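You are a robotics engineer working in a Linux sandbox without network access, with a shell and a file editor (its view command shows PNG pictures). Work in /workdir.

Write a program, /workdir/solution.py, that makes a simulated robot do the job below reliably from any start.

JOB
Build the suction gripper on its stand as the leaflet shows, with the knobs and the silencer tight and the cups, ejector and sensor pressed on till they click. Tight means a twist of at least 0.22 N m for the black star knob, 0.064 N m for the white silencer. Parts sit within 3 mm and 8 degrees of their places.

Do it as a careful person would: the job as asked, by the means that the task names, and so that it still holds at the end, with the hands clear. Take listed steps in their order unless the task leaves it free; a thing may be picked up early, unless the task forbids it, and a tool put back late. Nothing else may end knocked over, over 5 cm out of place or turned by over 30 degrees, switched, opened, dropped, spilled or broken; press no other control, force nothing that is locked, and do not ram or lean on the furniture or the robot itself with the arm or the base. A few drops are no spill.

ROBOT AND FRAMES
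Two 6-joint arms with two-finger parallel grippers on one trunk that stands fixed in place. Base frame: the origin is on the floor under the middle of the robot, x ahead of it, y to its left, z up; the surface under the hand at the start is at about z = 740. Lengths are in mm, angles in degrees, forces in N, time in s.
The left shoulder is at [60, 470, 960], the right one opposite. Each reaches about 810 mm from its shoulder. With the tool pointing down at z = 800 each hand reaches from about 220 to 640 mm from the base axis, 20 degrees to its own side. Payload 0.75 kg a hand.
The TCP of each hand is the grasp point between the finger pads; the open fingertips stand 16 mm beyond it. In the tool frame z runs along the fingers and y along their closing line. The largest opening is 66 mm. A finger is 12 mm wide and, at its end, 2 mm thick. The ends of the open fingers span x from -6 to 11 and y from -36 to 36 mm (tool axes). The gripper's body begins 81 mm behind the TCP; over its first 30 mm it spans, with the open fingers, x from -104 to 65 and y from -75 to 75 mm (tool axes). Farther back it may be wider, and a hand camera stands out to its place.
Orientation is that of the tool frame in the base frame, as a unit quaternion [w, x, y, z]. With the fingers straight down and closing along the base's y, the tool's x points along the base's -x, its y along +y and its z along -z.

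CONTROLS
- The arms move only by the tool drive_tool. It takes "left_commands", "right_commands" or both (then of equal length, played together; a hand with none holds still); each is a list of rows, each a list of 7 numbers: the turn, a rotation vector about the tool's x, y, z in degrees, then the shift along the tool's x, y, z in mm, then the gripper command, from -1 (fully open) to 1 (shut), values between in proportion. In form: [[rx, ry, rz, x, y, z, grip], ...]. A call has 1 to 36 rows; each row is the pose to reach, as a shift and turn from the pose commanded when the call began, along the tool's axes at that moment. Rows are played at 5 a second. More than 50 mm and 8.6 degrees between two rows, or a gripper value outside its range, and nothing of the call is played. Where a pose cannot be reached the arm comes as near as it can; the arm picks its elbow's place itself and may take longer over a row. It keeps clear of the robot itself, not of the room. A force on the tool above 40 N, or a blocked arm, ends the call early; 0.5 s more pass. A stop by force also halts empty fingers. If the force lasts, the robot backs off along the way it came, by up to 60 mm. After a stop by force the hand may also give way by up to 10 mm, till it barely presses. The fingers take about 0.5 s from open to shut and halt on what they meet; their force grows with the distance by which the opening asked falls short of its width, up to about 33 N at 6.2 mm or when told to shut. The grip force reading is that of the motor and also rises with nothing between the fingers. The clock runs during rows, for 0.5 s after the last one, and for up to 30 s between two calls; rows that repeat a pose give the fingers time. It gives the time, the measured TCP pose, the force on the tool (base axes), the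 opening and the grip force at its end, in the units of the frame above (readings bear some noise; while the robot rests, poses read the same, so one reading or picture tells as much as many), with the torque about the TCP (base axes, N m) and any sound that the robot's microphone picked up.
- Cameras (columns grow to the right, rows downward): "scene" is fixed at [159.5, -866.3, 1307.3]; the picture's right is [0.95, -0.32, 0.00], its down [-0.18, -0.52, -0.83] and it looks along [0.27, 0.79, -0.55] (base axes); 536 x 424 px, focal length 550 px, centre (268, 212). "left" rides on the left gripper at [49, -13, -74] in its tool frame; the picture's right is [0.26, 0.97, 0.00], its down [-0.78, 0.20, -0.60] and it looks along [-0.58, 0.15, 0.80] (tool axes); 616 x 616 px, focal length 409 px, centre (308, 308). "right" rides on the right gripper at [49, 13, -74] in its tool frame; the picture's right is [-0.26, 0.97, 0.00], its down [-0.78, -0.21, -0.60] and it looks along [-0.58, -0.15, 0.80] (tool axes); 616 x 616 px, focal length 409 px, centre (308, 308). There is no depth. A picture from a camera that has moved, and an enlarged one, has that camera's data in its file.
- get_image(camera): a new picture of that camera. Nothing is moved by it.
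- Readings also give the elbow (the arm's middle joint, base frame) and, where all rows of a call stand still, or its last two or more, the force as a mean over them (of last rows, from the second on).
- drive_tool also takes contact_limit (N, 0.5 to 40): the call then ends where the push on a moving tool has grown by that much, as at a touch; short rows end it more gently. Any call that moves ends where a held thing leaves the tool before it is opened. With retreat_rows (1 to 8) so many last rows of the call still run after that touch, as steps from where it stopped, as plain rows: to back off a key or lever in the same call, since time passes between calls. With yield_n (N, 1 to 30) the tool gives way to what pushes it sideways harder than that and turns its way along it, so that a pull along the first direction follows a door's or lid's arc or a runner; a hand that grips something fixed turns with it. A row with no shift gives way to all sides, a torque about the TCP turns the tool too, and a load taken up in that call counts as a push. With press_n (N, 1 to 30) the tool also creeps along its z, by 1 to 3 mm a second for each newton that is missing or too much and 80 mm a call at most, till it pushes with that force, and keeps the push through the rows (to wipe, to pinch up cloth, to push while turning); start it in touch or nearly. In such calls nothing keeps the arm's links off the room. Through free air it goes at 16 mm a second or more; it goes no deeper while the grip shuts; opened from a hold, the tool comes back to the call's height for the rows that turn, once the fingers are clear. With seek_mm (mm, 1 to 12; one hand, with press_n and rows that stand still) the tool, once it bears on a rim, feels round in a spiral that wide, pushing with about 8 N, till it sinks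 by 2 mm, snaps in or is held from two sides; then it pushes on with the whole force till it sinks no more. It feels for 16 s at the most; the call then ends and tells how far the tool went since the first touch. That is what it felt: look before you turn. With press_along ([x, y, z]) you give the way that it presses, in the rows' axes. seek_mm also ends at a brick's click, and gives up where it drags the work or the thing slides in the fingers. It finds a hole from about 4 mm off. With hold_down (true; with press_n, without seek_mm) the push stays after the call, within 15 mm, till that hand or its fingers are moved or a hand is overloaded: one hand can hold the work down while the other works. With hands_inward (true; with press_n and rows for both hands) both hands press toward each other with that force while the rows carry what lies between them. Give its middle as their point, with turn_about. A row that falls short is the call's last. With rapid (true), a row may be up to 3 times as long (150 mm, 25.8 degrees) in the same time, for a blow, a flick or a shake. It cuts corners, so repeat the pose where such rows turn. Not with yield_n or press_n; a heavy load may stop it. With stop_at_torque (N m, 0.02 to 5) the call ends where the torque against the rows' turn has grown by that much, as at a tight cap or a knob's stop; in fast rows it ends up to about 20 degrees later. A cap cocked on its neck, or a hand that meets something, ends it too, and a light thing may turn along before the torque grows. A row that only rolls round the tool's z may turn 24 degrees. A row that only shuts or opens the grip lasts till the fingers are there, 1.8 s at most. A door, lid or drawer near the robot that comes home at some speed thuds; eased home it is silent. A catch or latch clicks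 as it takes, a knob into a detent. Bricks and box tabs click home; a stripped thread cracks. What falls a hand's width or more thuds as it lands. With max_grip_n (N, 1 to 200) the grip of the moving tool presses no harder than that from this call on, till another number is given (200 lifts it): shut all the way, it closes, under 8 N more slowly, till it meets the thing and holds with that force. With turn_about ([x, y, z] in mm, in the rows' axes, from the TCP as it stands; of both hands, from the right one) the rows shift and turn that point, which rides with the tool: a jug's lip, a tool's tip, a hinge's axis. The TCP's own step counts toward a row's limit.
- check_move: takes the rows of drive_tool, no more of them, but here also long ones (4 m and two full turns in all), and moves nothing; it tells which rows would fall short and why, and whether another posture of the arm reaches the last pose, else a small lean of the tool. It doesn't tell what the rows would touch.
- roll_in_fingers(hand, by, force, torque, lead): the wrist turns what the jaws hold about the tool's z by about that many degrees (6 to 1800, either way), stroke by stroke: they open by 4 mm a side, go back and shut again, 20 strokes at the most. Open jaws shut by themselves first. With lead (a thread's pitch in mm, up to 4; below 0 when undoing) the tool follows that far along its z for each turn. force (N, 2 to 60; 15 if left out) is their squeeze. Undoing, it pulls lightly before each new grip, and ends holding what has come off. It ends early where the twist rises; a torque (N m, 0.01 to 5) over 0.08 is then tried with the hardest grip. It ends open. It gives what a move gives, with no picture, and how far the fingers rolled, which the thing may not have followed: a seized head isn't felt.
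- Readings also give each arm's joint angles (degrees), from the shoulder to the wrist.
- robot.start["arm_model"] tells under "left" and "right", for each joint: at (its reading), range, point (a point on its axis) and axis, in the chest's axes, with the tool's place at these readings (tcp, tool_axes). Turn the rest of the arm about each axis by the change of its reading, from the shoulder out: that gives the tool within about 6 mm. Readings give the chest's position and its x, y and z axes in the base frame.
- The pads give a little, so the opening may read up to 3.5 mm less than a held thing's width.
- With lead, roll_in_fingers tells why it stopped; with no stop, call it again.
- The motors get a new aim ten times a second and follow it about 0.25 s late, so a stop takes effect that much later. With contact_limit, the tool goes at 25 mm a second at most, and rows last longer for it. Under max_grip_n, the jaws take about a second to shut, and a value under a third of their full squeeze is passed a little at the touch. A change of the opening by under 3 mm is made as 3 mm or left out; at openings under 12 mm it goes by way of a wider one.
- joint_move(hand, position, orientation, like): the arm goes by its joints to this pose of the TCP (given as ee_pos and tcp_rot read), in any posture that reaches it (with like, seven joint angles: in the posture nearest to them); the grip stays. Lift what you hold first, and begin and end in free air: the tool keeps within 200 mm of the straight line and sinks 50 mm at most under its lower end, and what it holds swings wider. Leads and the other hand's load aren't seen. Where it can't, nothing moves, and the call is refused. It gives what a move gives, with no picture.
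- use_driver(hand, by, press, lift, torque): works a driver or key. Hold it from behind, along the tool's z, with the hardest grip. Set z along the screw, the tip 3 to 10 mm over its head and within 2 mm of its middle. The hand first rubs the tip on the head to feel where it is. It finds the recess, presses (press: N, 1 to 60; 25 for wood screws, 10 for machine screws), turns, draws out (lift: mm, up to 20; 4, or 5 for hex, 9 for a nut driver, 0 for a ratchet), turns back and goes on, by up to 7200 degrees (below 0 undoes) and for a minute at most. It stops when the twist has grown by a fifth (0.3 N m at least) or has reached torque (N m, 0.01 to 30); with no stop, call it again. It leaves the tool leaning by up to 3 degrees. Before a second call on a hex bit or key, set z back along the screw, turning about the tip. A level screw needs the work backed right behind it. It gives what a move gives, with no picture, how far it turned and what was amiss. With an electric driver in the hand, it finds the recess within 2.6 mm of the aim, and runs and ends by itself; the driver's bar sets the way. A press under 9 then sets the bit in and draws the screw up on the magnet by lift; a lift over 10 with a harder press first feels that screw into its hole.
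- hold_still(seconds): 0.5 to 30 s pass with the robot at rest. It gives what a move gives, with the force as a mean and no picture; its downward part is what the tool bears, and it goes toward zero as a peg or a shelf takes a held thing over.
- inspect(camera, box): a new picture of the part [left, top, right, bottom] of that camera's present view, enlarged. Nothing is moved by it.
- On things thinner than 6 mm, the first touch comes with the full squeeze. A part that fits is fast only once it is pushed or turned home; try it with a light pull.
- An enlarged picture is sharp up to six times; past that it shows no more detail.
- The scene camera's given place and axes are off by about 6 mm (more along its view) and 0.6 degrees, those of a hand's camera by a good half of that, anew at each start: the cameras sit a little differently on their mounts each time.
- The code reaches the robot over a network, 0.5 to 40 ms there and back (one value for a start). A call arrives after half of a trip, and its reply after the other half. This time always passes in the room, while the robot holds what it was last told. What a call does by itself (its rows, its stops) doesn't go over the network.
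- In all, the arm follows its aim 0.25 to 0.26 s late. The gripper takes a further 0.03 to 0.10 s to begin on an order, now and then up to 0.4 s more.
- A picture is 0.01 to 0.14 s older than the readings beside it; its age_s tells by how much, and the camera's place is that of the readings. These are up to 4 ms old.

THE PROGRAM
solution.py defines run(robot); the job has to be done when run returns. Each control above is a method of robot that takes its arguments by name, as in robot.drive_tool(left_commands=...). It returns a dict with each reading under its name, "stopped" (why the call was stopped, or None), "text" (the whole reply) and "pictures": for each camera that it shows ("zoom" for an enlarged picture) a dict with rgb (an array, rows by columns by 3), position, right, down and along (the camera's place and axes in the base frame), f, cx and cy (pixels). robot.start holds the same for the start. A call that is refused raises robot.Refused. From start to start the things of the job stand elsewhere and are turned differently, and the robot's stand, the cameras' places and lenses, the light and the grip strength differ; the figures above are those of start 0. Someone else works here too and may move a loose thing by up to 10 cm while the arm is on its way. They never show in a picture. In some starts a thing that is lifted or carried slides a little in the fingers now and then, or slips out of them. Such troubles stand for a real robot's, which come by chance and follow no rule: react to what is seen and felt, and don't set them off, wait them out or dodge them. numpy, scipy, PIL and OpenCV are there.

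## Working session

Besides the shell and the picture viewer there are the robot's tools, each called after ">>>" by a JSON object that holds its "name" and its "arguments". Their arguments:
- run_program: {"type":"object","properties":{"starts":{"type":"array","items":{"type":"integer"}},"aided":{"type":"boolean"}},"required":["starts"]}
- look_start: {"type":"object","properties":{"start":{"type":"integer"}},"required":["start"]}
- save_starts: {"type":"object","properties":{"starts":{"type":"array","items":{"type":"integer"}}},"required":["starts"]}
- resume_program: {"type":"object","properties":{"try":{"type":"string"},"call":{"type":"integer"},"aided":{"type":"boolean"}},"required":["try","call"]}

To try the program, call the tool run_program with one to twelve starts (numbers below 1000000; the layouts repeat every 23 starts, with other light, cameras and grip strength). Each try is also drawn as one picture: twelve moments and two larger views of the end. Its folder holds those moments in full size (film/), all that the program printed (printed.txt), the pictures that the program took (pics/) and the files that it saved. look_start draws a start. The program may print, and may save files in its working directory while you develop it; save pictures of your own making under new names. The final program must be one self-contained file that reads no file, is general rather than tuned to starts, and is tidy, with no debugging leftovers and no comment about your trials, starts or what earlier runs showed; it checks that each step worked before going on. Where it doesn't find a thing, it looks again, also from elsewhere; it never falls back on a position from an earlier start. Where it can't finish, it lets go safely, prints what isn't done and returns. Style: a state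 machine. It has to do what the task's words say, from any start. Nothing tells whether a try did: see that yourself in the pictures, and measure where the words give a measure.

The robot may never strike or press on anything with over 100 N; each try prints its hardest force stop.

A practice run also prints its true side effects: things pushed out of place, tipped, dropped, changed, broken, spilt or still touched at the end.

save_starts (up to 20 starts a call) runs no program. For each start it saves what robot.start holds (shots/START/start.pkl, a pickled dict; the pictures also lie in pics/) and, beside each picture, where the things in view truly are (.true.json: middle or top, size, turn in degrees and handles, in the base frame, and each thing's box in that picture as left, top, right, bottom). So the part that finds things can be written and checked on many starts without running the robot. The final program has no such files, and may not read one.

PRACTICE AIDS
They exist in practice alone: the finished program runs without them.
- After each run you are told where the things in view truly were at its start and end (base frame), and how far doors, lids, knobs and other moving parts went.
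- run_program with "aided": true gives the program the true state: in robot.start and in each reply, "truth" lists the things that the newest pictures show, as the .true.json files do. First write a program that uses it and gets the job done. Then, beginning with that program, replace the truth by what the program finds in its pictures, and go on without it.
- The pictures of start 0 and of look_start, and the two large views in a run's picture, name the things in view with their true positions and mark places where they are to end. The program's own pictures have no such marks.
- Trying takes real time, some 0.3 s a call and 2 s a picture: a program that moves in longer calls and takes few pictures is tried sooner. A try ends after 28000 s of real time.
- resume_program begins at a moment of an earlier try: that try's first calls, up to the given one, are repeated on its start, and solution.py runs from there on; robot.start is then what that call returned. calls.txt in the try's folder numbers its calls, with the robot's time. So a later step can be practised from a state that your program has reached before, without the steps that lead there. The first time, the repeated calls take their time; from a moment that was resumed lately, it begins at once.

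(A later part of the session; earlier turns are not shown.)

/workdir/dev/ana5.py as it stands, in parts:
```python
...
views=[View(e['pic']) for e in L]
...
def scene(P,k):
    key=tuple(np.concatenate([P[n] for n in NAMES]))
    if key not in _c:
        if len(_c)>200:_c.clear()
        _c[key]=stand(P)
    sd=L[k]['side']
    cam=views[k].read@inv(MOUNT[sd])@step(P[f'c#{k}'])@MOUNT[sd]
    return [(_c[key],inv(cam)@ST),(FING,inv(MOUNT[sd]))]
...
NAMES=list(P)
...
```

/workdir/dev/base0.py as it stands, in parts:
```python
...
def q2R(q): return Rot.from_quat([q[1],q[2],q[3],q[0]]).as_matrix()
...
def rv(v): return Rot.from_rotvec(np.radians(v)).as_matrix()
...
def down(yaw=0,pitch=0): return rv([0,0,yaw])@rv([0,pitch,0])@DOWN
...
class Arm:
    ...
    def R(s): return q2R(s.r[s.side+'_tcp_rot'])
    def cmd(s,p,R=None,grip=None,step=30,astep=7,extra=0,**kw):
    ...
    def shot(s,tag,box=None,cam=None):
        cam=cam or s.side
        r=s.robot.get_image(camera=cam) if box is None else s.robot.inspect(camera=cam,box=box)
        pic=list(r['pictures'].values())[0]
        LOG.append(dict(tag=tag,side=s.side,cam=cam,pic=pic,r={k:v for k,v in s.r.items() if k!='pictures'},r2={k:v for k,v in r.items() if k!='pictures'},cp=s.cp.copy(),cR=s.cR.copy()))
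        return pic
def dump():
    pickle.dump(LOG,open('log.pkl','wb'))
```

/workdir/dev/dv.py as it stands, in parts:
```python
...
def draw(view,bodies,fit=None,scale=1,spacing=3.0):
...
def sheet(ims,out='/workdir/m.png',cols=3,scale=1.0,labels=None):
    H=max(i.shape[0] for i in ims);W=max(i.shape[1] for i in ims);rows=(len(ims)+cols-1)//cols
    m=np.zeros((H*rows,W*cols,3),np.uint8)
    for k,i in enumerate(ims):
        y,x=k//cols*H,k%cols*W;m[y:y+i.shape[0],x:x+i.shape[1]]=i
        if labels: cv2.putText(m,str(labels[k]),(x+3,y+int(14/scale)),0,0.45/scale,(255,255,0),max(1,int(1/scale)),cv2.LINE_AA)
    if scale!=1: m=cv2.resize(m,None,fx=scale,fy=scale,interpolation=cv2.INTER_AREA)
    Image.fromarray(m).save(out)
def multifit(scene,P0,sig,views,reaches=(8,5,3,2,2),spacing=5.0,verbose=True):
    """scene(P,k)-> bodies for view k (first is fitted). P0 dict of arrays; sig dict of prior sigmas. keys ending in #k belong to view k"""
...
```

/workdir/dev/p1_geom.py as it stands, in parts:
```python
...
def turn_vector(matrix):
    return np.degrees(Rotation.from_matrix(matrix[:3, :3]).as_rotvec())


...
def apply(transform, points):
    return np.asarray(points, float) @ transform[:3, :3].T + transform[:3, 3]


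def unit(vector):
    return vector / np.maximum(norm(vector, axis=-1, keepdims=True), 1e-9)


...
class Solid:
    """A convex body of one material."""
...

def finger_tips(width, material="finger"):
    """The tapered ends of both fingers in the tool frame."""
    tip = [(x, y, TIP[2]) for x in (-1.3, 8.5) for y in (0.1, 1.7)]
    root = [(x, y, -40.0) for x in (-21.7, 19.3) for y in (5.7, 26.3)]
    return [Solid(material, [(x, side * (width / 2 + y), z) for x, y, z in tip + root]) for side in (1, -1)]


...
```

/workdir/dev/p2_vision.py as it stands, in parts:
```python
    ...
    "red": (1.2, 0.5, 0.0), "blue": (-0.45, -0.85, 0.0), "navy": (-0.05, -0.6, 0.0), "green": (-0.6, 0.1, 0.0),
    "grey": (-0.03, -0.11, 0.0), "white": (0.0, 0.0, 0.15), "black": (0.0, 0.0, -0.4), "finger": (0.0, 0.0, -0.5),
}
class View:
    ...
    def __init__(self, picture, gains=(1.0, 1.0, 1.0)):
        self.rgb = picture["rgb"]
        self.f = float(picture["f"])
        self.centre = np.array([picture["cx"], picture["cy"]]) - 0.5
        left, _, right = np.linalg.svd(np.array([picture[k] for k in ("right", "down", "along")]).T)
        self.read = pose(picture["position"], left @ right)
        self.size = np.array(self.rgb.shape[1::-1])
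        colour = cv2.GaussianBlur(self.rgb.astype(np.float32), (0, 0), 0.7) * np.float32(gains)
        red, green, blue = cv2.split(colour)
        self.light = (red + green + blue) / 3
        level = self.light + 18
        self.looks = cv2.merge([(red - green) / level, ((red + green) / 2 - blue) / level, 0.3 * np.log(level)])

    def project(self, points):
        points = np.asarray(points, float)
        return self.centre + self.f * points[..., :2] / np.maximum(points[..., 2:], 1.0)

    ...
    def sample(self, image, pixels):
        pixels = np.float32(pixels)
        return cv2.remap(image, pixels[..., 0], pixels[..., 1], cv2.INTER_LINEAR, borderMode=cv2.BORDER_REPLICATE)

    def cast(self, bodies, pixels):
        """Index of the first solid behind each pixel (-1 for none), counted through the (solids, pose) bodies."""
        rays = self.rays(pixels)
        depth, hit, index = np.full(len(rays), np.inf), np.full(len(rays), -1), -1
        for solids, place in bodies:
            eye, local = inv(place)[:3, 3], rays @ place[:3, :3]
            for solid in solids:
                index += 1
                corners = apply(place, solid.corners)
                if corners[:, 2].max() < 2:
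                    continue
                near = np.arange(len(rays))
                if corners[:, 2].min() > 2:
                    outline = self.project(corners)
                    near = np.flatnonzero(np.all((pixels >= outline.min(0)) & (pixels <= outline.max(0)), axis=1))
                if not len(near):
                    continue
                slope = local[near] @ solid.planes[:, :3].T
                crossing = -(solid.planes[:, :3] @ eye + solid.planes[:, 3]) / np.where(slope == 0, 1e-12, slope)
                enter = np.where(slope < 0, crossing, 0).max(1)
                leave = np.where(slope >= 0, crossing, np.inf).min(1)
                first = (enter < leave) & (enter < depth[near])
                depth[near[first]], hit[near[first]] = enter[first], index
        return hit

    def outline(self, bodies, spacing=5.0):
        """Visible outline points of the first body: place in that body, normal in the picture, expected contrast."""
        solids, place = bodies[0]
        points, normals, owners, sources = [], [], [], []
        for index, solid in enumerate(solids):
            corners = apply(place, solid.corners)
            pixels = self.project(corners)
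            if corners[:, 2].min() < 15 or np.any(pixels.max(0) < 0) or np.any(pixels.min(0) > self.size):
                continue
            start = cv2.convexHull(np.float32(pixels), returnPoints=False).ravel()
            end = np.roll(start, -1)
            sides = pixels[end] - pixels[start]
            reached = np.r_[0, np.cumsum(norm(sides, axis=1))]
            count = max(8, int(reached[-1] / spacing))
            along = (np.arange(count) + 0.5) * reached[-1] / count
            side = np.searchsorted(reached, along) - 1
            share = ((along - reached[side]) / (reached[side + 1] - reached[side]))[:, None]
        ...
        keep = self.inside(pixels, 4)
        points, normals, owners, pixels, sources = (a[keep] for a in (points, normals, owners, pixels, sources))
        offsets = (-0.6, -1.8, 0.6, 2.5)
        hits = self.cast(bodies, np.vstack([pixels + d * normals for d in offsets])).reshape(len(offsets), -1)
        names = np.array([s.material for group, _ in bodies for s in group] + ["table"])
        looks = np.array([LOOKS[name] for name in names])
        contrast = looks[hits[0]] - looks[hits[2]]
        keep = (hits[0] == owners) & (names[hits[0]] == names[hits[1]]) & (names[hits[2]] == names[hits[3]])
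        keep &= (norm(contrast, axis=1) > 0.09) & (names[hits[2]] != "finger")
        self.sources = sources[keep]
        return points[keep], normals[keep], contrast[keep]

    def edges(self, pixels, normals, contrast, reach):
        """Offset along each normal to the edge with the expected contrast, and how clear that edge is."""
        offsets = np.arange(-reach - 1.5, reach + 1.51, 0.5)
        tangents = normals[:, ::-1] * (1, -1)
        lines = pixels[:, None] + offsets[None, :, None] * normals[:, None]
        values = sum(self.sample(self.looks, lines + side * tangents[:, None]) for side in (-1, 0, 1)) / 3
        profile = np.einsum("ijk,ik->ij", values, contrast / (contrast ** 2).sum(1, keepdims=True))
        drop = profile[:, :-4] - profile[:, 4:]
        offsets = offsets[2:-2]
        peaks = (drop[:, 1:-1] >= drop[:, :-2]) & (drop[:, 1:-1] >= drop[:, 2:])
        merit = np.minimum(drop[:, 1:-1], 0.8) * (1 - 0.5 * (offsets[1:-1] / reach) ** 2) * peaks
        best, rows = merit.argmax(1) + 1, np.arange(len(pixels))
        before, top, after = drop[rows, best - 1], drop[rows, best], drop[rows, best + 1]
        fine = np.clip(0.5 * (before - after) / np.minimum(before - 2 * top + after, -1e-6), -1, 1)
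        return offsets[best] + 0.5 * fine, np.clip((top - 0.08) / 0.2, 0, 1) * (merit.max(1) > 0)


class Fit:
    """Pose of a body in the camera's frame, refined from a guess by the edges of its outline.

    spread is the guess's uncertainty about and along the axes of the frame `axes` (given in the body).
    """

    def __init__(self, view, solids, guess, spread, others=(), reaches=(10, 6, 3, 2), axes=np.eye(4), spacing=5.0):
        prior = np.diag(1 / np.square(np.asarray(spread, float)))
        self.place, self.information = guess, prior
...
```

View /workdir/m.png

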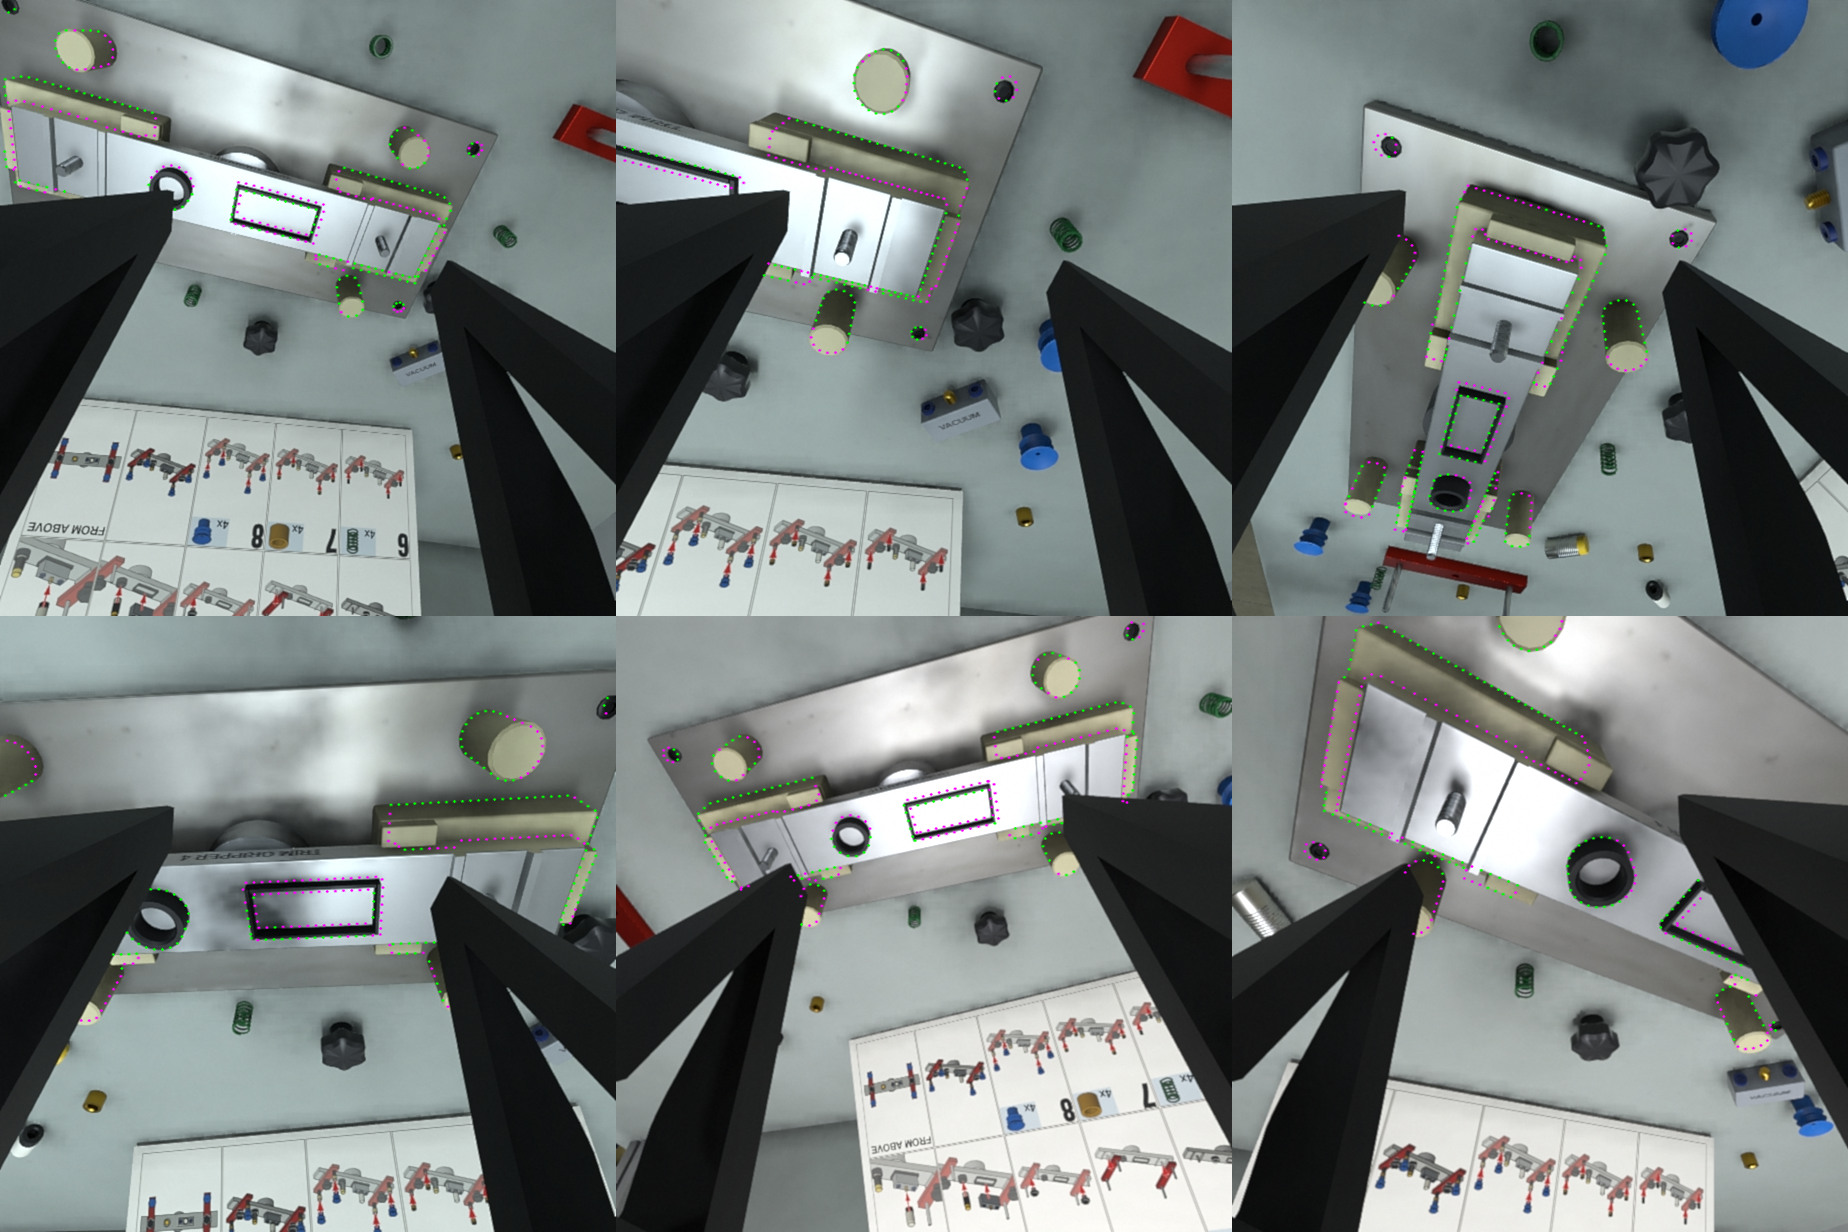

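```bash
cd /workdir && cat > dev/ana6.py <<'E'
import ana5
from ana5 import *
def stand(P):
    S=[];pt=P['plate'][0];top=P['top'][0]
    S.append(box('metal',(-90,90),(-180,180),(0,pt)))
    bm=P['beam']
    S.append(box('metal',(-bm[0],bm[0]),(-bm[1],bm[1]),(top-1.5,top)))
    S.append(box('finger',(-bm[0],bm[0]),(-bm[1],bm[1]),(P['blk'][3],top-1.5)))
    for sy in (1,-1):
        for sx in (1,-1):
            S.append(rod('cream',P['post'][2],pt,P['post'][3],(sx*P['post'][0],sy*P['post'][1]),16))
            S.append(rod('black',P['bolt'][2],pt,pt+P['bolt'][3],(sx*P['bolt'][0],sy*P['bolt'][1]),12))
            e=P['ear'];S.append(box('cream',(sx*e[0],sx*e[1]),(sy*e[2],sy*e[3]),(P['blk'][3],e[4])))
            S.append(box('finger',(-bm[0],bm[0]),(sy*110+sx*13.5,sy*110+sx*17.5),(top,top+3)))
        b=P['blk'];S.append(box('cream',(-b[0],b[0]),(sy*b[1],sy*b[2]),(pt,b[3])))
        e=P['end'];S.append(box('cream',(-e[0],e[0]),(sy*e[1],sy*e[2]),(b[3],e[3])))
        S.append(rod('steel',4,top,top+26,(0,sy*110),12))
    f=P['frame'] # y centre, outer half x, outer half y, wall, height
    for sg in (1,-1):
        S.append(box('black',(sg*f[1],sg*(f[1]-f[3])),(f[0]-f[2],f[0]+f[2]),(top,top+f[4])))
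        S.append(box('black',(-f[1],f[1]),(f[0]+sg*f[2],f[0]+sg*(f[2]-f[3])),(top,top+f[4])))
    r=P['ring']
    for i in range(12):
        a=np.radians([i*30,i*30+15,i*30+30])
        S.append(Solid('black',[(q*np.cos(t),r[0]+q*np.sin(t),z) for q,ts in((r[1],a),(r[3],a[::2])) for t in ts for z in (top,top+r[2])]))
    return S
ana5.stand=stand
P=pickle.load(open('P5.pkl','rb'))
P['top']=np.array([42.]);P['post'][3]=42;P['blk'][:]=[35,65,158,28];P['ear'][:]=[25.5,35,65,88,38];P['ring']=np.array([-45,13.5,12,9.5]);P['end'][3]=38
NAMES.append('top')
sig=dict(top=4,beam=2,post=[2,1e-3,1,4],bolt=[3,3,1,1],ear=[.3,3,6,6,5],blk=[3,6,3,5],end=[4,1,3,4],frame=2,ring=2)
for k in range(len(L)): sig[f'c#{k}']=[2,2,2,8,8,8]
if __name__=='__main__':
    P,S=multifit(scene,P,sig,views,reaches=(12,10,8,6,4,3,2,2),spacing=8)
    for k in P: print(k,P[k],S[k] if '#' not in k else '')
    pickle.dump(P,open('P6.pkl','wb'))
    sheet([draw(views[k],scene(P,k),scale=1.5,spacing=5) for k in (4,17)],cols=2)
E
cd dev; time python3 ana6.py
```

```text
reach 12 n 8318 good 0.72 med 0.52
reach 10 n 8746 good 0.74 med 0.47
reach 8 n 8780 good 0.74 med 0.46
reach 6 n 8807 good 0.74 med 0.44
reach 4 n 8443 good 0.73 med 0.43
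reach 3 n 8821 good 0.73 med 0.44
reach 2 n 8806 good 0.73 med 0.43
reach 2 n 8445 good 0.72 med 0.42
plate [8.] [8.]
beam [ 24.38 149.03] [0.05 0.08]
post [ 65.89 110.    10.58  45.82] [0.05 0.   0.03 0.16]
bolt [ 75. 165.   5.   1.] [3. 3. 1. 1.]
ear [25.63 35.64 60.41 84.89 41.04] [0.22 0.12 0.13 0.22 0.22]
blk [ 35.47  60.74 159.26  32.65] [0.04 0.1  0.09 0.19]
end [ 19.68 152.09 159.8   40.23] [0.21 0.31 0.14 0.3 ]
frame [28.09 13.77 30.66  1.73  5.02] [0.06 0.04 0.05 0.06 0.13]
ring [-45.86  13.16  11.64  10.25] [0.07 0.05 0.15 0.08]
c#0 [ 0.14  2.6  -0.7  -0.93  8.2   3.33] 
c#1 [ 2.19  2.06 -1.46  2.27  4.93  3.35] 
c#2 [ 0.48  2.69 -1.62 -1.67  3.08  3.17] 
c#3 [ 1.89  2.19 -1.83  1.12  2.37  3.41] 
c#4 [ 2.99 -0.87 -1.97  2.04  0.26  5.9 ] 
c#5 [ 2.01 -2.37 -1.79  2.32 -2.38  4.32] 
c#6 [-1.35  1.92 -1.62 -2.77  3.48  3.59] 
c#7 [ 0.98  2.59 -1.46  1.03  5.43  2.82] 
c#8 [ 1.2   2.67 -1.09  3.86  6.88  4.56] 
c#9 [ 2.07  1.95 -0.04  3.05  5.12  2.27] 
c#10 [ 0.33  2.56 -2.8  -0.19  8.63  5.61] 
c#11 [ 0.4   3.22 -2.67 -0.01 -0.3   0.82] 
c#12 [ 0.08  2.44 -1.63 -0.    0.   -0.  ] 
c#13 [-1.05  2.33 -1.86  0.78  2.04  3.22] 
c#14 [-0.87 -1.71 -1.39  1.73  2.72  3.79] 
c#15 [ 0.08 -2.22 -1.55 -2.15  3.51  3.12] 
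c#16 [-0.91 -1.71 -1.54  0.82  1.73  2.63] 
c#17 [ 0.21 -1.99 -1.58 -1.72  2.4   2.57] 
c#18 [ 1.35 -1.41 -1.52 -4.15  0.77  3.72] 
c#19 [ 1.39 -0.43 -1.53 -4.88 -1.24  2.8 ] 
c#20 [-1.08 -1.1  -1.47  2.28 -0.18  3.65] 
c#21 [-0.27 -1.88 -1.41 -0.4   3.39  3.11] 
c#22 [-0.09 -1.97 -1.36 -1.92  3.92  2.79] 
c#23 [ 0.09 -1.98 -1.28 -3.28  2.87  4.22] 
c#24 [-0.97 -1.25 -1.63 -0.91  3.81  0.41] 
c#25 [-0.93 -1.38 -1.32  0.04  2.96  1.07] 
c#26 [-2.41 -2.13 -0.88  2.8   1.31 -0.39] 
c#27 [-1.61 -2.16 -1.56  4.83  0.13  5.86] 
top [46.71] [0.12]
real	0m7.358s
user	0m8.685s
sys	0m0.308s
```

View /workdir/m.png

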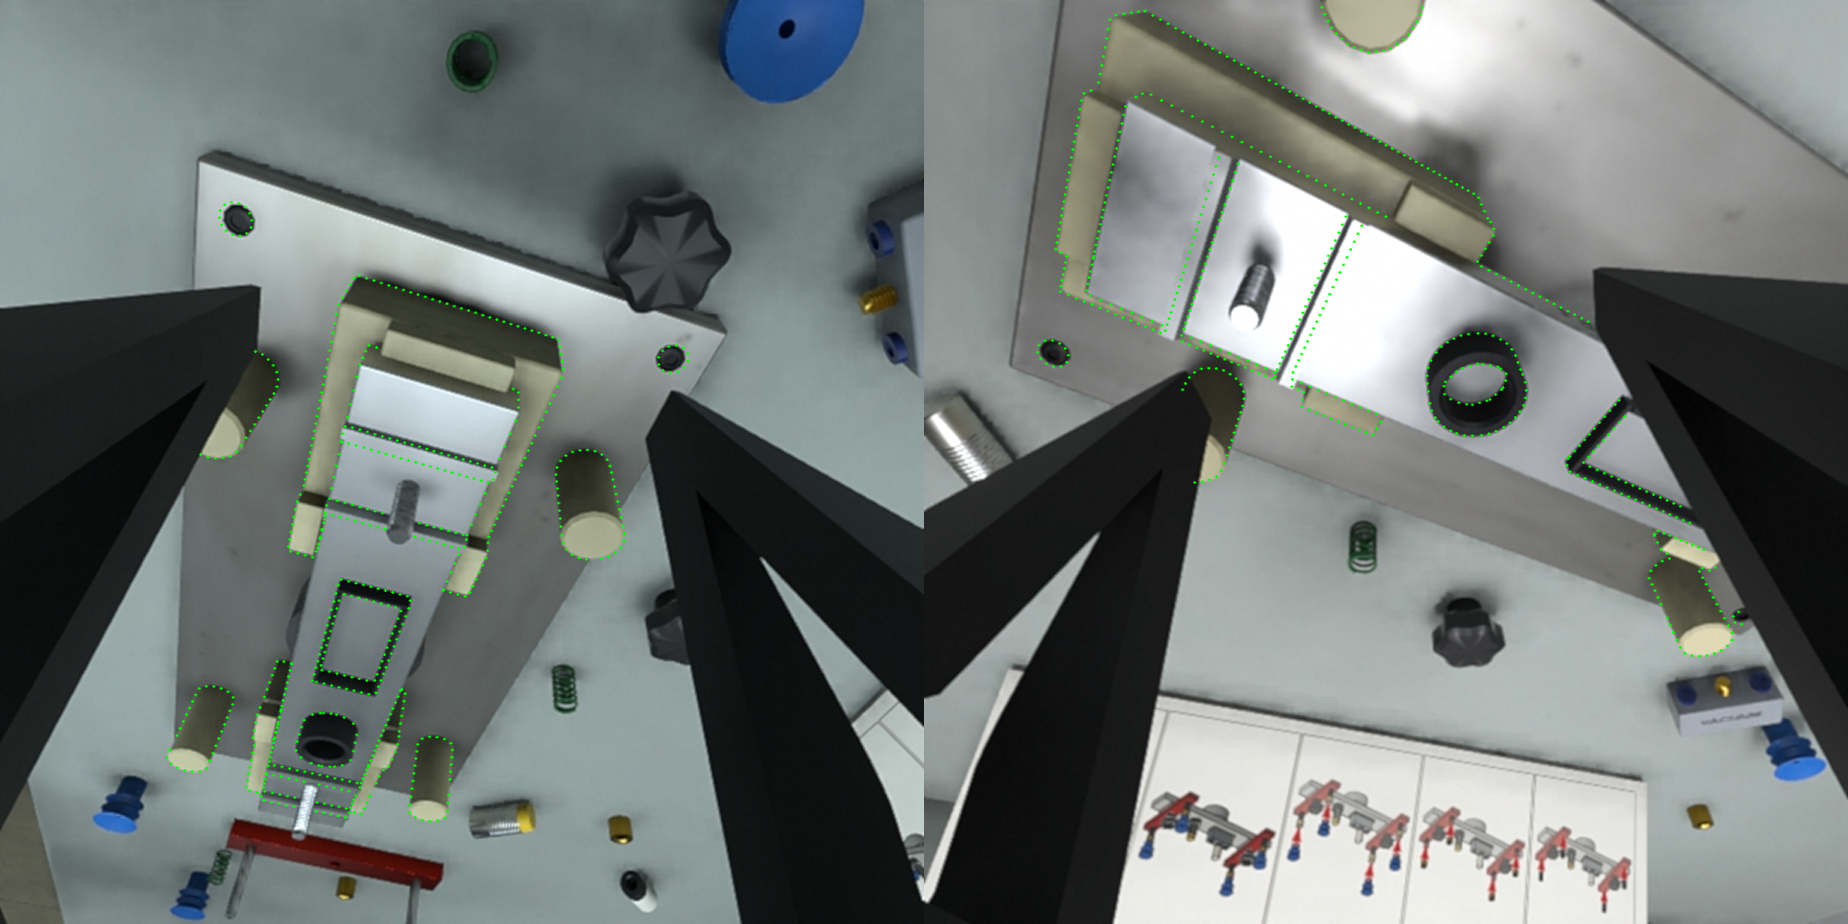

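```bash
cd /workdir && python3 - <<'E'
import re
s=open('dev/p2_vision.py').read()
s=s.replace("""            if corners[:, 2].min() < 15 or np.any(pixels.max(0) < 0) or np.any(pixels.min(0) > self.size):
                continue""","""            outside = np.any(pixels.max(0) < 0) or np.any(pixels.min(0) > self.size)
            if outside or corners[:, 2].min() < 15 or solid.material == "unknown":
                continue""")
s=s.replace('(names[hits[2]] != "finger")','(names[hits[2]] != "unknown")').replace('"finger": (0.0, 0.0, -0.5),','"unknown": (0.0, 0.0, 0.0),')
open('dev/p2_vision.py','w').write(s)
for f in ('dev/p1_geom.py','dev/ana6.py'):
    s=open(f).read().replace('"finger"','"unknown"').replace("'finger'","'unknown'");open(f,'w').write(s)
E
cd dev; python3 - <<'E'
from ana6 import *
P=pickle.load(open('P6.pkl','rb'))
v=views[4];b=scene(P,4);pts,n,c=v.outline(b,5)
m=np.array([b[0][0][int(i)].material for i in v.sources[:,0]]);k=(abs(pts[:,1])>160.5)
u=v.project(apply(b[0][1],pts));o,cl=v.edges(u,n,c,6)
print(m[k],o[k],cl[k],c[k][:2],v.sources[k][:3])
E
```

```text
['black' 'black' 'black' 'black' 'black' 'black' 'black' 'black' 'black' 'black' 'black' 'black' 'black' 'black' 'black' 'black' 'black' 'black' 'black' 'black' 'black'
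 'black'] [-2.72 -2.55 -2.18  0.54  1.29  1.24  0.5  -0.53 -1.94 -2.73  1.39  0.63 -2.22 -2.58 -3.26 -3.35 -3.4  -2.48 -1.61 -0.56  0.64  1.49] [1. 1. 1. 1. 1. 1. 1. 1. 1. 1. 1. 1. 1. 1. 1. 1. 1. 1. 1. 1. 1. 1.] [[ 0.    0.02 -0.4 ]
 [ 0.    0.02 -0.4 ]] [[ 4.   13.   12.    0.53]
 [ 4.   12.   23.    0.55]
 [ 4.   23.   22.    0.51]]
```

```bash
cd /workdir/dev; python3 - <<'E'
from ana6 import *
print(NAMES)
Q=dict(P);Q['bolt']=P['bolt']+1
a=scene(P,0)[0][0];b=scene(Q,0)[0][0]
print([i for i in range(len(a)) if not np.allclose(a[i].corners,b[i].corners)])
E
python3 ana6.py | grep -v '#'
```

```text
['plate', 'beam', 'post', 'bolt', 'ear', 'blk', 'end', 'frame', 'ring', 'top']
[4, 8, 15, 19]
reach 12 n 5988 good 0.92 med 0.36
reach 10 n 6386 good 0.94 med 0.35
reach 8 n 6403 good 0.94 med 0.35
reach 6 n 6404 good 0.94 med 0.33
reach 4 n 6053 good 0.93 med 0.3
reach 3 n 6409 good 0.93 med 0.31
reach 2 n 6031 good 0.93 med 0.3
reach 2 n 6400 good 0.92 med 0.31
plate [8.] [8.]
beam [ 24.32 149.05] [0.05 0.1 ]
post [ 65.97 110.    10.54  46.17] [0.05 0.   0.03 0.15]
bolt [ 74.87 164.72   4.6    0.18] [0.1  0.11 0.08 0.28]
ear [25.64 35.7  60.45 84.95 41.26] [0.22 0.12 0.13 0.22 0.21]
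blk [ 35.45  60.78 159.29  33.13] [0.04 0.1  0.1  0.18]
end [ 19.71 150.51 159.89  40.56] [0.2  1.   0.13 0.28]
frame [28.08 13.82 30.69  1.77  4.85] [0.06 0.04 0.05 0.06 0.14]
ring [-45.91  13.2   11.51  10.23] [0.07 0.05 0.16 0.08]
top [46.99] [0.13]
```

```bash
cd /workdir && python3 - <<'E'
s=open('dev/p2_vision.py').read()
a=s.index("        offsets = np.arange(-reach - 1.5");b=s.index("class Fit:")
s=s[:a]+'''        offsets = np.arange(-reach - 1.5, reach + 1.51, 0.5)
        looks = self.strips(self.looks, pixels, normals, offsets)
        profile = np.einsum("ijk,ik->ij", looks, contrast / (contrast ** 2).sum(1, keepdims=True))
        drop = profile[:, :-4] - profile[:, 4:]
        peaks = (drop[:, 1:-1] >= drop[:, :-2]) & (drop[:, 1:-1] >= drop[:, 2:])
        drop, offsets = drop[:, 1:-1] * peaks, offsets[3:-3]
        best, rows = (np.minimum(drop, 0.8) * (1 - 0.5 * (offsets / reach) ** 2)).argmax(1), np.arange(len(pixels))
        clarity, found = np.clip((drop[rows, best] - 0.08) / 0.2, 0, 1), offsets[best]
        # Plain colours mix evenly across an edge, so they place it without bias.
        colours = self.strips(self.colour, pixels + found[:, None] * normals, normals, np.arange(-2.5, 2.51, 0.5))
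        profile = np.einsum("ijk,ik->ij", colours, unit(colours[:, 1] - colours[:, -2]))
        drop = profile[:, :-2] - profile[:, 2:]
        best = drop[:, 1:-1].argmax(1) + 1
        before, top, after = drop[rows, best - 1], drop[rows, best], drop[rows, best + 1]
        fine = np.clip(0.5 * (before - after) / np.minimum(before - 2 * top + after, -1e-6), -0.5, 0.5)
        return found + 0.5 * (best - 4 + fine), clarity


'''+s[b:]
s=s.replace('''    def cast(self''','''    def strips(self, image, pixels, normals, offsets):
        """The image along each normal, averaged over a strip three pixels wide."""
        lines = pixels[:, None] + offsets[None, :, None] * normals[:, None]
        tangents = (normals[:, ::-1] * (1, -1))[:, None]
        return sum(self.sample(image, lines + side * tangents) for side in (-1, 0, 1)) / 3

    def cast(self''')
s=s.replace("        colour = cv2.Gaussian","        self.colour = cv2.Gaussian").replace("cv2.split(colour)","cv2.split(self.colour)")
open('dev/p2_vision.py','w').write(s)
E
(cd dev; python3 ana6.py | grep -v '#' | tail -11; python3 ana4.py 1 | grep -E '^(tip|base|left|right)')
cat > dev/e4.py <<'E'
MO={'left':([48.4,-13,-74],rv([-31.12,-24.0,72.5])),'right':([48.4,13,-73.8],rv([-25.63,-33.37,100.87]))}
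def run(robot):
    np.set_printoptions(precision=2,suppress=True)
    L=Arm(robot,'left');R=Arm(robot,'right')
    R.cmd([330,-300,1000],down(30))
    def close(a,tag,P,views,half=70):
        for yaw,pit,elev,dist in views:
            Q=down(yaw,pit);d=rv([0,0,yaw])@np.array([np.cos(np.radians(elev)),0,-np.sin(np.radians(elev))])
            p=np.array(P)-dist*d-Q@MO[a.side][0]
            a.cmd([a.cp[0],a.cp[1],920]);a.cmd([p[0],p[1],920],Q);a.cmd(p,Q,extra=2)
            pic=a.shot(tag)
            v=np.array(P)-pic['position'];u=308+409*np.array([v@pic['right'],v@pic['down']])/(v@pic['along'])
            u=np.clip(u,half+1,615-half)
            a.shot(tag+'z',box=[int(u[0]-half),int(u[1]-half),int(u[0]+half),int(u[1]+half)])
            print(tag,p,u)
    V=lambda y:[(y,-25,18,290),(y+40,-20,35,190),(y-40,0,65,170)]
    close(L,'arm',[293,291,760],[(-90,-25,22,300),(-90,0,60,230),(0,0,50,230)],half=200)
    close(L,'collar',[404,397,746],V(0),50)
    close(L,'ej',[536,193,751],[(-70,-25,22,260),(-20,-20,35,200),(-45,0,70,170),(-135,0,60,170)],100)
    close(L,'knob',[454,178,753],[(-80,-25,22,260),(-60,-20,40,190),(-120,0,70,170)],80)
    L.cmd([L.cp[0],L.cp[1],950]);L.cmd([330,300,1000],down(-30))
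    close(R,'cup',[335,-439,754],V(0),70)
    close(R,'spring',[352,-380,751],V(0),60)
    close(R,'sil',[673,-275,749],[(20,-25,20,280),(48,-10,55,180),(-42,0,60,170),(0,0,75,170)],90)
    close(R,'sensor',[535,-220,749],[(0,-25,22,280),(48,-10,55,180),(-42,0,60,170),(100,0,75,170)],90)
    dump()
E
cat dev/base0.py dev/e4.py > solution.py
```

```text
reach 2 n 6414 good 0.94 med 0.22
plate [8.] [8.]
beam [ 24.08 149.05] [0.05 0.08]
post [ 65.95 110.    10.75  45.93] [0.04 0.   0.03 0.15]
bolt [ 74.94 164.88   4.8    0.4 ] [0.08 0.09 0.07 0.24]
ear [25.5  35.69 60.25 84.61 40.89] [0.27 0.09 0.11 0.19 0.19]
blk [ 35.71  60.4  159.62  32.18] [0.04 0.1  0.09 0.17]
end [ 19.76 151.05 159.69  40.85] [0.18 0.37 0.12 0.24]
frame [28.02 13.88 30.84  2.06  5.42] [0.06 0.04 0.05 0.06 0.13]
ring [-45.95  13.35  11.74  10.04] [0.06 0.04 0.15 0.08]
top [47.26] [0.12]
tip [-1.45  8.48 14.18 14.53  0.06  1.72] [0.34 0.36 0.37 0.39 0.1  0.12]
base [-21.15  19.19   5.53  25.97] [0.15 0.26 0.13 0.29]
left [ 0.01  0.15 -0.29 -0.1  -0.29  0.04] [0.25 0.07 0.05 0.09 0.37 0.45]
right [-0.44 -0.01 -0.12 -1.08  2.26 -1.52] [0.25 0.07 0.05 0.08 0.36 0.45]
```

>>> {"name": "run_program", "arguments": {"starts": [0], "aided": true}}

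```text
start 0: the program ran to its end; ended at 145 s after 138 calls; force stops 0; side effects: none; picture: runs/006_start0/film.png
truly, at the start (base frame, mm): green spring middle [282.0, 51.0, 751.0], turned 8.0 degrees; red cross arm middle [293.0, 291.0, 769.0], turned 178.0 degrees; red cross arm middle [439.0, -327.0, 769.0], turned 88.0 degrees; green spring middle [383.0, 207.0, 751.0], turned 109.0 degrees; green spring middle [352.0, -380.0, 751.0], turned -180.0 degrees; brass collar middle [672.0, 312.0, 746.0], turned -124.0 degrees; brass collar middle [404.0, 397.0, 746.0], turned -12.0 degrees; brass collar middle [458.0, -387.0, 746.0], turned -145.0 degrees; green spring middle [515.0, -47.0, 751.0], turned -8.0 degrees; brass collar middle [618.0, -192.0, 746.0], turned 17.0 degrees; blue suction cup middle [454.0, 236.0, 754.0], turned -178.0 degrees; blue suction cup middle [556.0, 267.0, 754.0], turned 123.0 degrees; black star knob middle [454.0, 178.0, 753.0], turned 115.0 degrees; blue suction cup middle [335.0, -439.0, 754.0], turned 33.0 degrees; blue suction cup middle [280.0, -285.0, 754.0], turned 65.0 degrees; grey vacuum ejector middle [536.0, 193.0, 751.0], turned -45.0 degrees
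truly, at the end (base frame, mm): green spring middle [282.0, 51.0, 751.0], turned 8.0 degrees; red cross arm middle [293.0, 291.0, 769.0], turned 178.0 degrees; red cross arm middle [439.0, -327.0, 769.0], turned 88.0 degrees; green spring middle [383.0, 207.0, 751.0], turned 109.0 degrees; green spring middle [352.0, -380.0, 751.0], turned -180.0 degrees; brass collar middle [404.0, 397.0, 746.0], turned -12.0 degrees; brass collar middle [458.0, -387.0, 746.0], turned -145.0 degrees; green spring middle [515.0, -47.0, 751.0], turned -8.0 degrees; brass collar middle [618.0, -192.0, 746.0], turned 17.0 degrees; blue suction cup middle [454.0, 236.0, 754.0], turned -178.0 degrees; blue suction cup middle [556.0, 267.0, 754.0], turned 123.0 degrees; black star knob middle [454.0, 178.0, 753.0], turned 115.0 degrees; blue suction cup middle [335.0, -439.0, 754.0], turned 33.0 degrees; blue suction cup middle [280.0, -285.0, 754.0], turned 65.0 degrees; grey vacuum ejector middle [536.0, 193.0, 751.0], turned -45.0 degrees; black star knob middle [544.0, 25.0, 753.0], turned 152.0 degrees
arm [306.   494.02 825.77] [230.76 336.59]
arm [306.   357.6  885.19] [249.89 243.74]
arm [193.56 304.   862.19] [248.64 313.48]
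collar [203.33 410.   789.  ] [254.86 277.79]
collar [330.65 352.42 802.  ] [280.22 181.57]
collar [394.4  422.03 826.07] [278.65 152.47]
ej [491.47 353.37 801.79] [256.64 241.11]
ej [453.02 237.04 812.73] [273.61 176.38]
ej [538.3  209.08 836.75] [287.35 139.8 ]
ej [571.07 209.69 824.22] [273.54 156.72]
knob [437.99 343.67 803.79] [327.62 183.22]
knob [427.88 249.24 822.15] [409.5  81. ]
knob [470.13 179.94 838.75] [284.84  81.  ]
cup [ 134.25 -452.    797.18] [298.67 241.15]
cup [ 278.31 -503.54  810.18] [287.61  72.34]
cup [ 308.68 -433.89  834.27] [264.15 176.04]
spring [ 151.25 -393.    794.18] [301.28 247.32]
spring [ 295.31 -444.54  807.18] [283.02  82.7 ]
spring [ 325.68 -374.89  831.27] [270.09 181.88]
sil [ 500.73 -351.54  798.33] [261.82 254.16]
sil [ 654.05 -315.48  832.17] [211.16 151.06]
sil [ 637.1  -260.17  822.42] [200.93 131.97]
sil [ 677.4  -288.    839.41] [205.97 125.1 ]
sensor [ 350.44 -233.    807.46] [373.47 282.37]
sensor [ 516.05 -260.48  832.17] [299.83 203.65]
sensor [ 499.1  -205.17  822.42] [409.64 225.36]
sensor [ 547.04 -213.41  839.41] [248.67 116.5 ]
```

```bash
cd /workdir/dev; python3 - <<'E'
from dv import *
L=pickle.load(open('runs/006_start0/log.pkl','rb'))
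k=[i for i,e in enumerate(L) if e['tag'].endswith('z')]
sheet([L[i]['pic']['rgb'] for i in k],cols=7,scale=0.45,labels=k)
E
```

```text
(no output)
```

View /workdir/m.png

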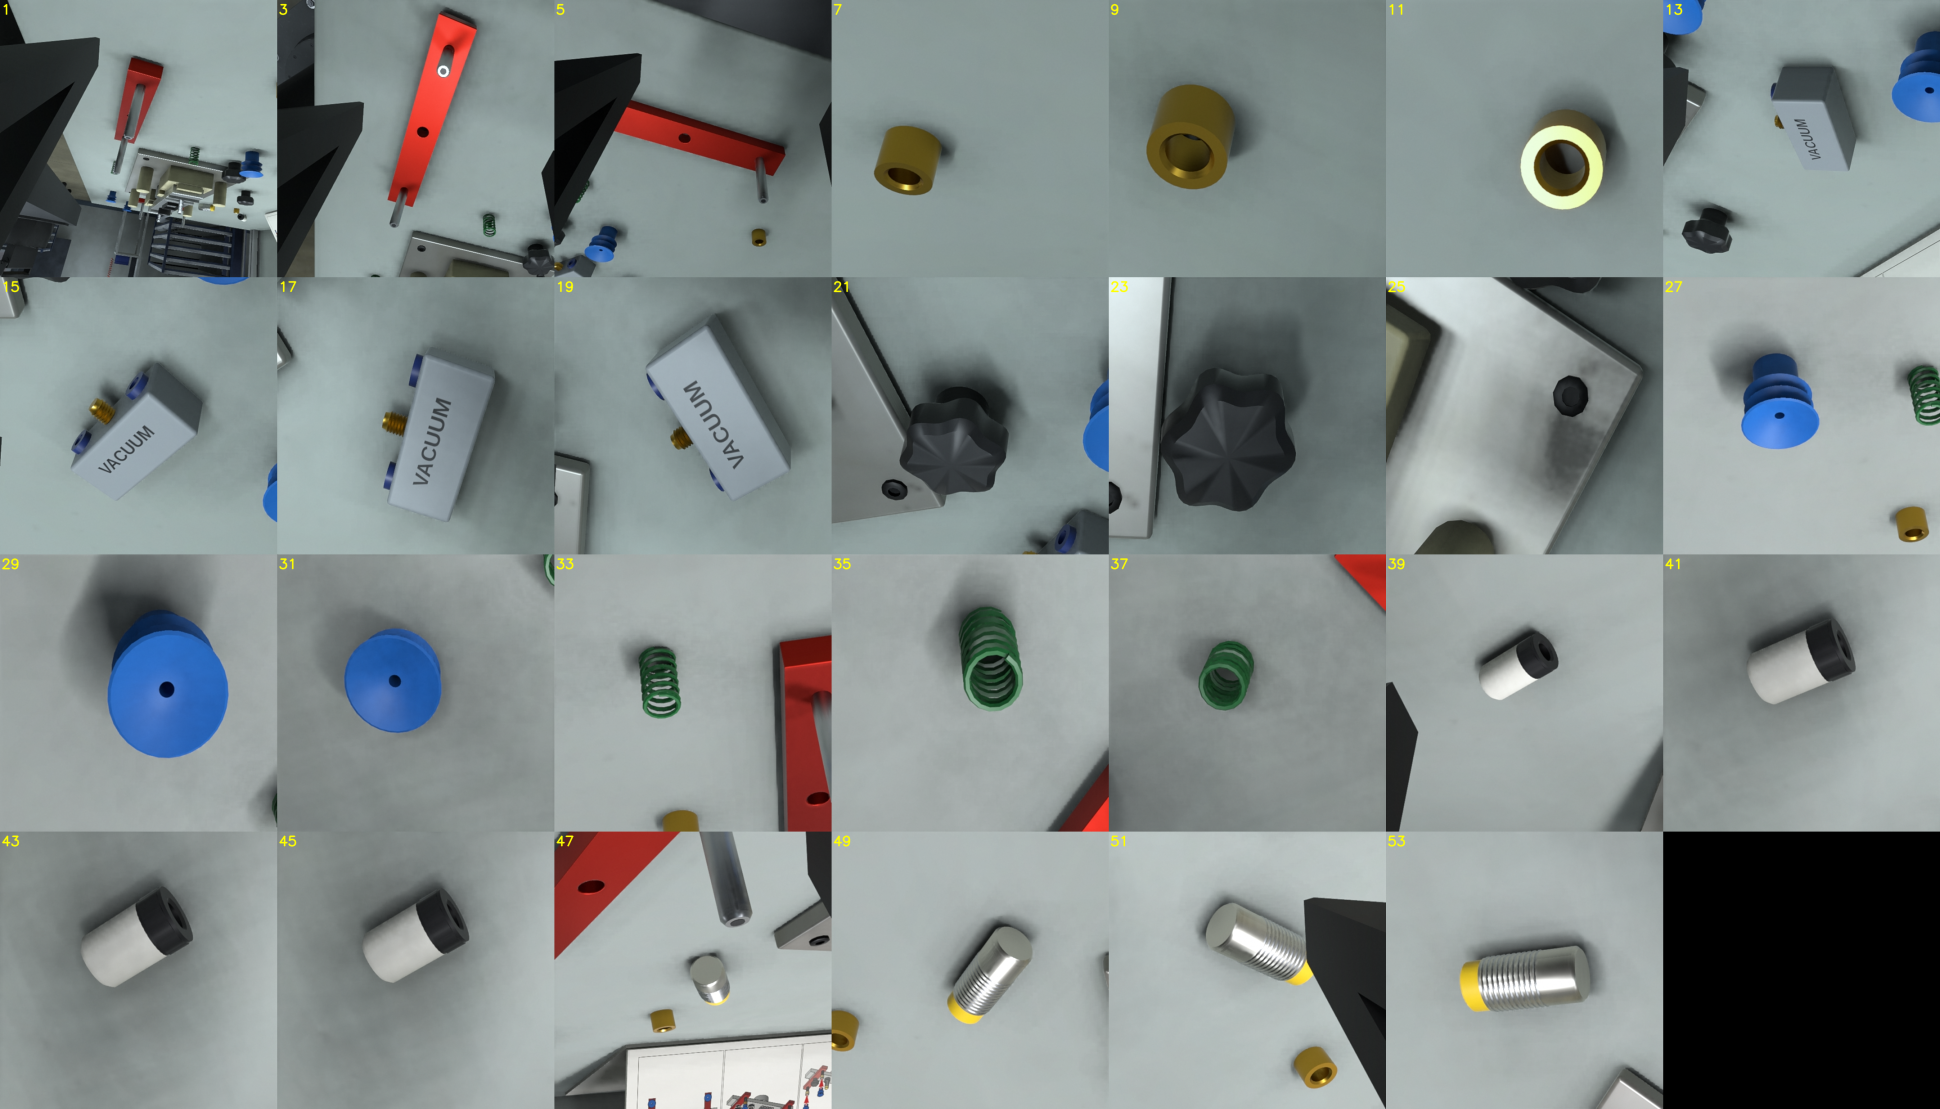

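```bash
cd /workdir/dev; cat > ana7.py <<'E'
from dv import *
from base0 import q2R
L=pickle.load(open('runs/006_start0/log.pkl','rb'))
for i in range(36,54,2):
    e=L[i];sd=e['side'];print(i,e['cp'],e['r'][sd+'_ee_pos'],turn_vector(q2R(e['r'][sd+'_tcp_rot'])@e['cR'].T),e['r'][sd+'_joint angles'],e['r']['stopped'])
print(L[40]['r']['text'][-700:])
D=[]
for s in range(20):
    for t in json.load(open(f'shots/{s}/pics/000_scene.true.json'))['things']:
        x,y=t['centre'][:2];D.append((round(min(np.hypot(x-60,y-470),np.hypot(x-60,y+470))),t['name'],s,x,y,t['size']))
D.sort();print(D[:6]);
for d in D[-16:]:print(d)
print([d for d in D if 'sil' in d[1]][0])
E
python3 ana7.py
```

```text
36 [ 325.68 -374.89  831.27] [356.3, -331.0, 939.6] [-0.12  3.7   4.83] [24.4, 0.9, 0.0, 112.7, 1.4, 70.0, 59.0] None
38 [ 500.73 -351.54  798.33] [523.2, -288.1, 892.5] [-0.34  4.35  5.32] [20.2, 20.7, 0.0, 97.2, 4.7, 41.6, -7.8] None
40 [ 654.05 -315.48  832.17] [615.6, -259.1, 908.4] [ 2.68  0.4  -7.22] [18.7, 47.1, 0.0, 46.1, 6.4, 77.0, -22.9] None
42 [ 637.1  -260.17  822.42] [628.4, -245.9, 906.7] [  1.78 -12.59  75.13] [19.8, 52.5, 0.0, 36.2, 5.2, 80.7, -14.1] None
44 [ 677.4  -288.    839.41] [625.6, -248.1, 921.1] [  5.71 -10.37  34.85] [19.7, 51.5, 0.0, 35.3, 5.2, 82.9, -15.6] None
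46 [ 350.44 -233.    807.46] [342.1, -380.6, 829.1] [  5.54 -12.05  34.79] [4.7, 0.3, 0.0, 155.3, 113.5, 21.1, -139.1] None
48 [ 516.05 -260.48  832.17] [485.7, -314.0, 887.4] [  5.68 -11.47  35.05] [13.3, 17.1, 0.0, 104.1, 21.9, 46.4, -84.1] None
50 [ 499.1  -205.17  822.42] [441.0, -276.4, 876.1] [  5.49 -11.73  35.16] [25.1, 14.8, 0.0, 108.4, 5.5, 44.9, 28.3] None
52 [ 547.04 -213.41  839.41] [481.0, -259.0, 903.1] [  5.56 -11.52  34.88] [25.0, 19.5, 0.0, 95.0, 4.8, 53.5, -112.6] None
e: [1.75, -2.16, 0.03]
left_moment: [0.03, 0.05, -0.02]
left_grip_width: 66.0
left_finger_force: 0.2
left_joint angles: [54.5, 14.6, 0.0, 73.6, 0.0, 91.8, 66.5]
left_elbow: [137.2, 361.0, 1235.0]
right_ee_pos: [615.6, -259.1, 908.4]
right_tcp_rot: [0.088, -0.345, 0.933, 0.053]
right_wrist_force: [-10.8, -3.8, -2.2]
right_mean force: [-1.05, -0.16, -0.51]
right_moment: [-0.07, 0.03, -0.09]
right_grip_width: 66.0
right_finger_force: 0.0
right_joint angles: [18.7, 47.1, 0.0, 46.1, 6.4, 77.0, -22.9]
right_elbow: [307.0, -386.9, 1121.1]
right joints allow a turn about the tool's z of: [190.0, -150.0]
chest position: [0.2, 0.2, 959.9]
chest axes: [[1.0, 0.0, 0.0], [0.0, 1.0, 0.0], [0.0, 0.0, 1.0]]
[(176, 'blue suction cup', 15, 230.0, 424.0, [30.0, 29.0, 29.0]), (188, 'green spring', 18, 248.0, -475.0, [13.0, 13.0, 22.0]), (202, 'blue suction cup', 10, 251.0, 405.0, [30.0, 29.0, 29.0]), (212, 'red cross arm', 7, 272.0, -463.0, [26.0, 170.0, 58.0]), (215, 'red cross arm', 19, 256.0, 558.0, [26.0, 170.0, 58.0]), (216, 'brass collar', 15, 221.0, 326.0, [16.0, 16.0, 12.0])]
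(645, 'brass collar', 11, 678.0, 285.0, [16.0, 16.0, 12.0])
(645, 'brass collar', 12, 561.0, -64.0, [16.0, 16.0, 12.0])
(645, 'red cross arm', 17, 654.0, -219.0, [26.0, 170.0, 58.0])
(653, 'green spring', 16, 590.0, -88.0, [13.0, 13.0, 22.0])
(654, 'black star knob', 5, 529.0, -14.0, [34.0, 34.0, 26.0])
(657, 'green spring', 8, 611.0, 113.0, [13.0, 13.0, 22.0])
(663, 'red cross arm', 14, 716.0, -372.0, [26.0, 170.0, 58.0])
(664, 'blue suction cup', 13, 713.0, 348.0, [30.0, 29.0, 29.0])
(664, 'green spring', 14, 562.0, -36.0, [13.0, 13.0, 22.0])
(673, 'white silencer', 8, 630.0, -113.0, [18.0, 18.0, 34.0])
(679, 'blue suction cup', 3, 581.0, -35.0, [30.0, 29.0, 29.0])
(680, 'brass collar', 8, 595.0, 50.0, [16.0, 16.0, 12.0])
(689, 'blue suction cup', 17, 726.0, 295.0, [30.0, 29.0, 29.0])
(693, 'brass collar', 17, 629.0, 75.0, [16.0, 16.0, 12.0])
(693, 'green spring', 16, 570.0, -1.0, [13.0, 13.0, 22.0])
(694, 'brass collar', 16, 608.0, -44.0, [16.0, 16.0, 12.0])
(313, 'white silencer', 12, 355.0, -366.0, [18.0, 18.0, 34.0])
```

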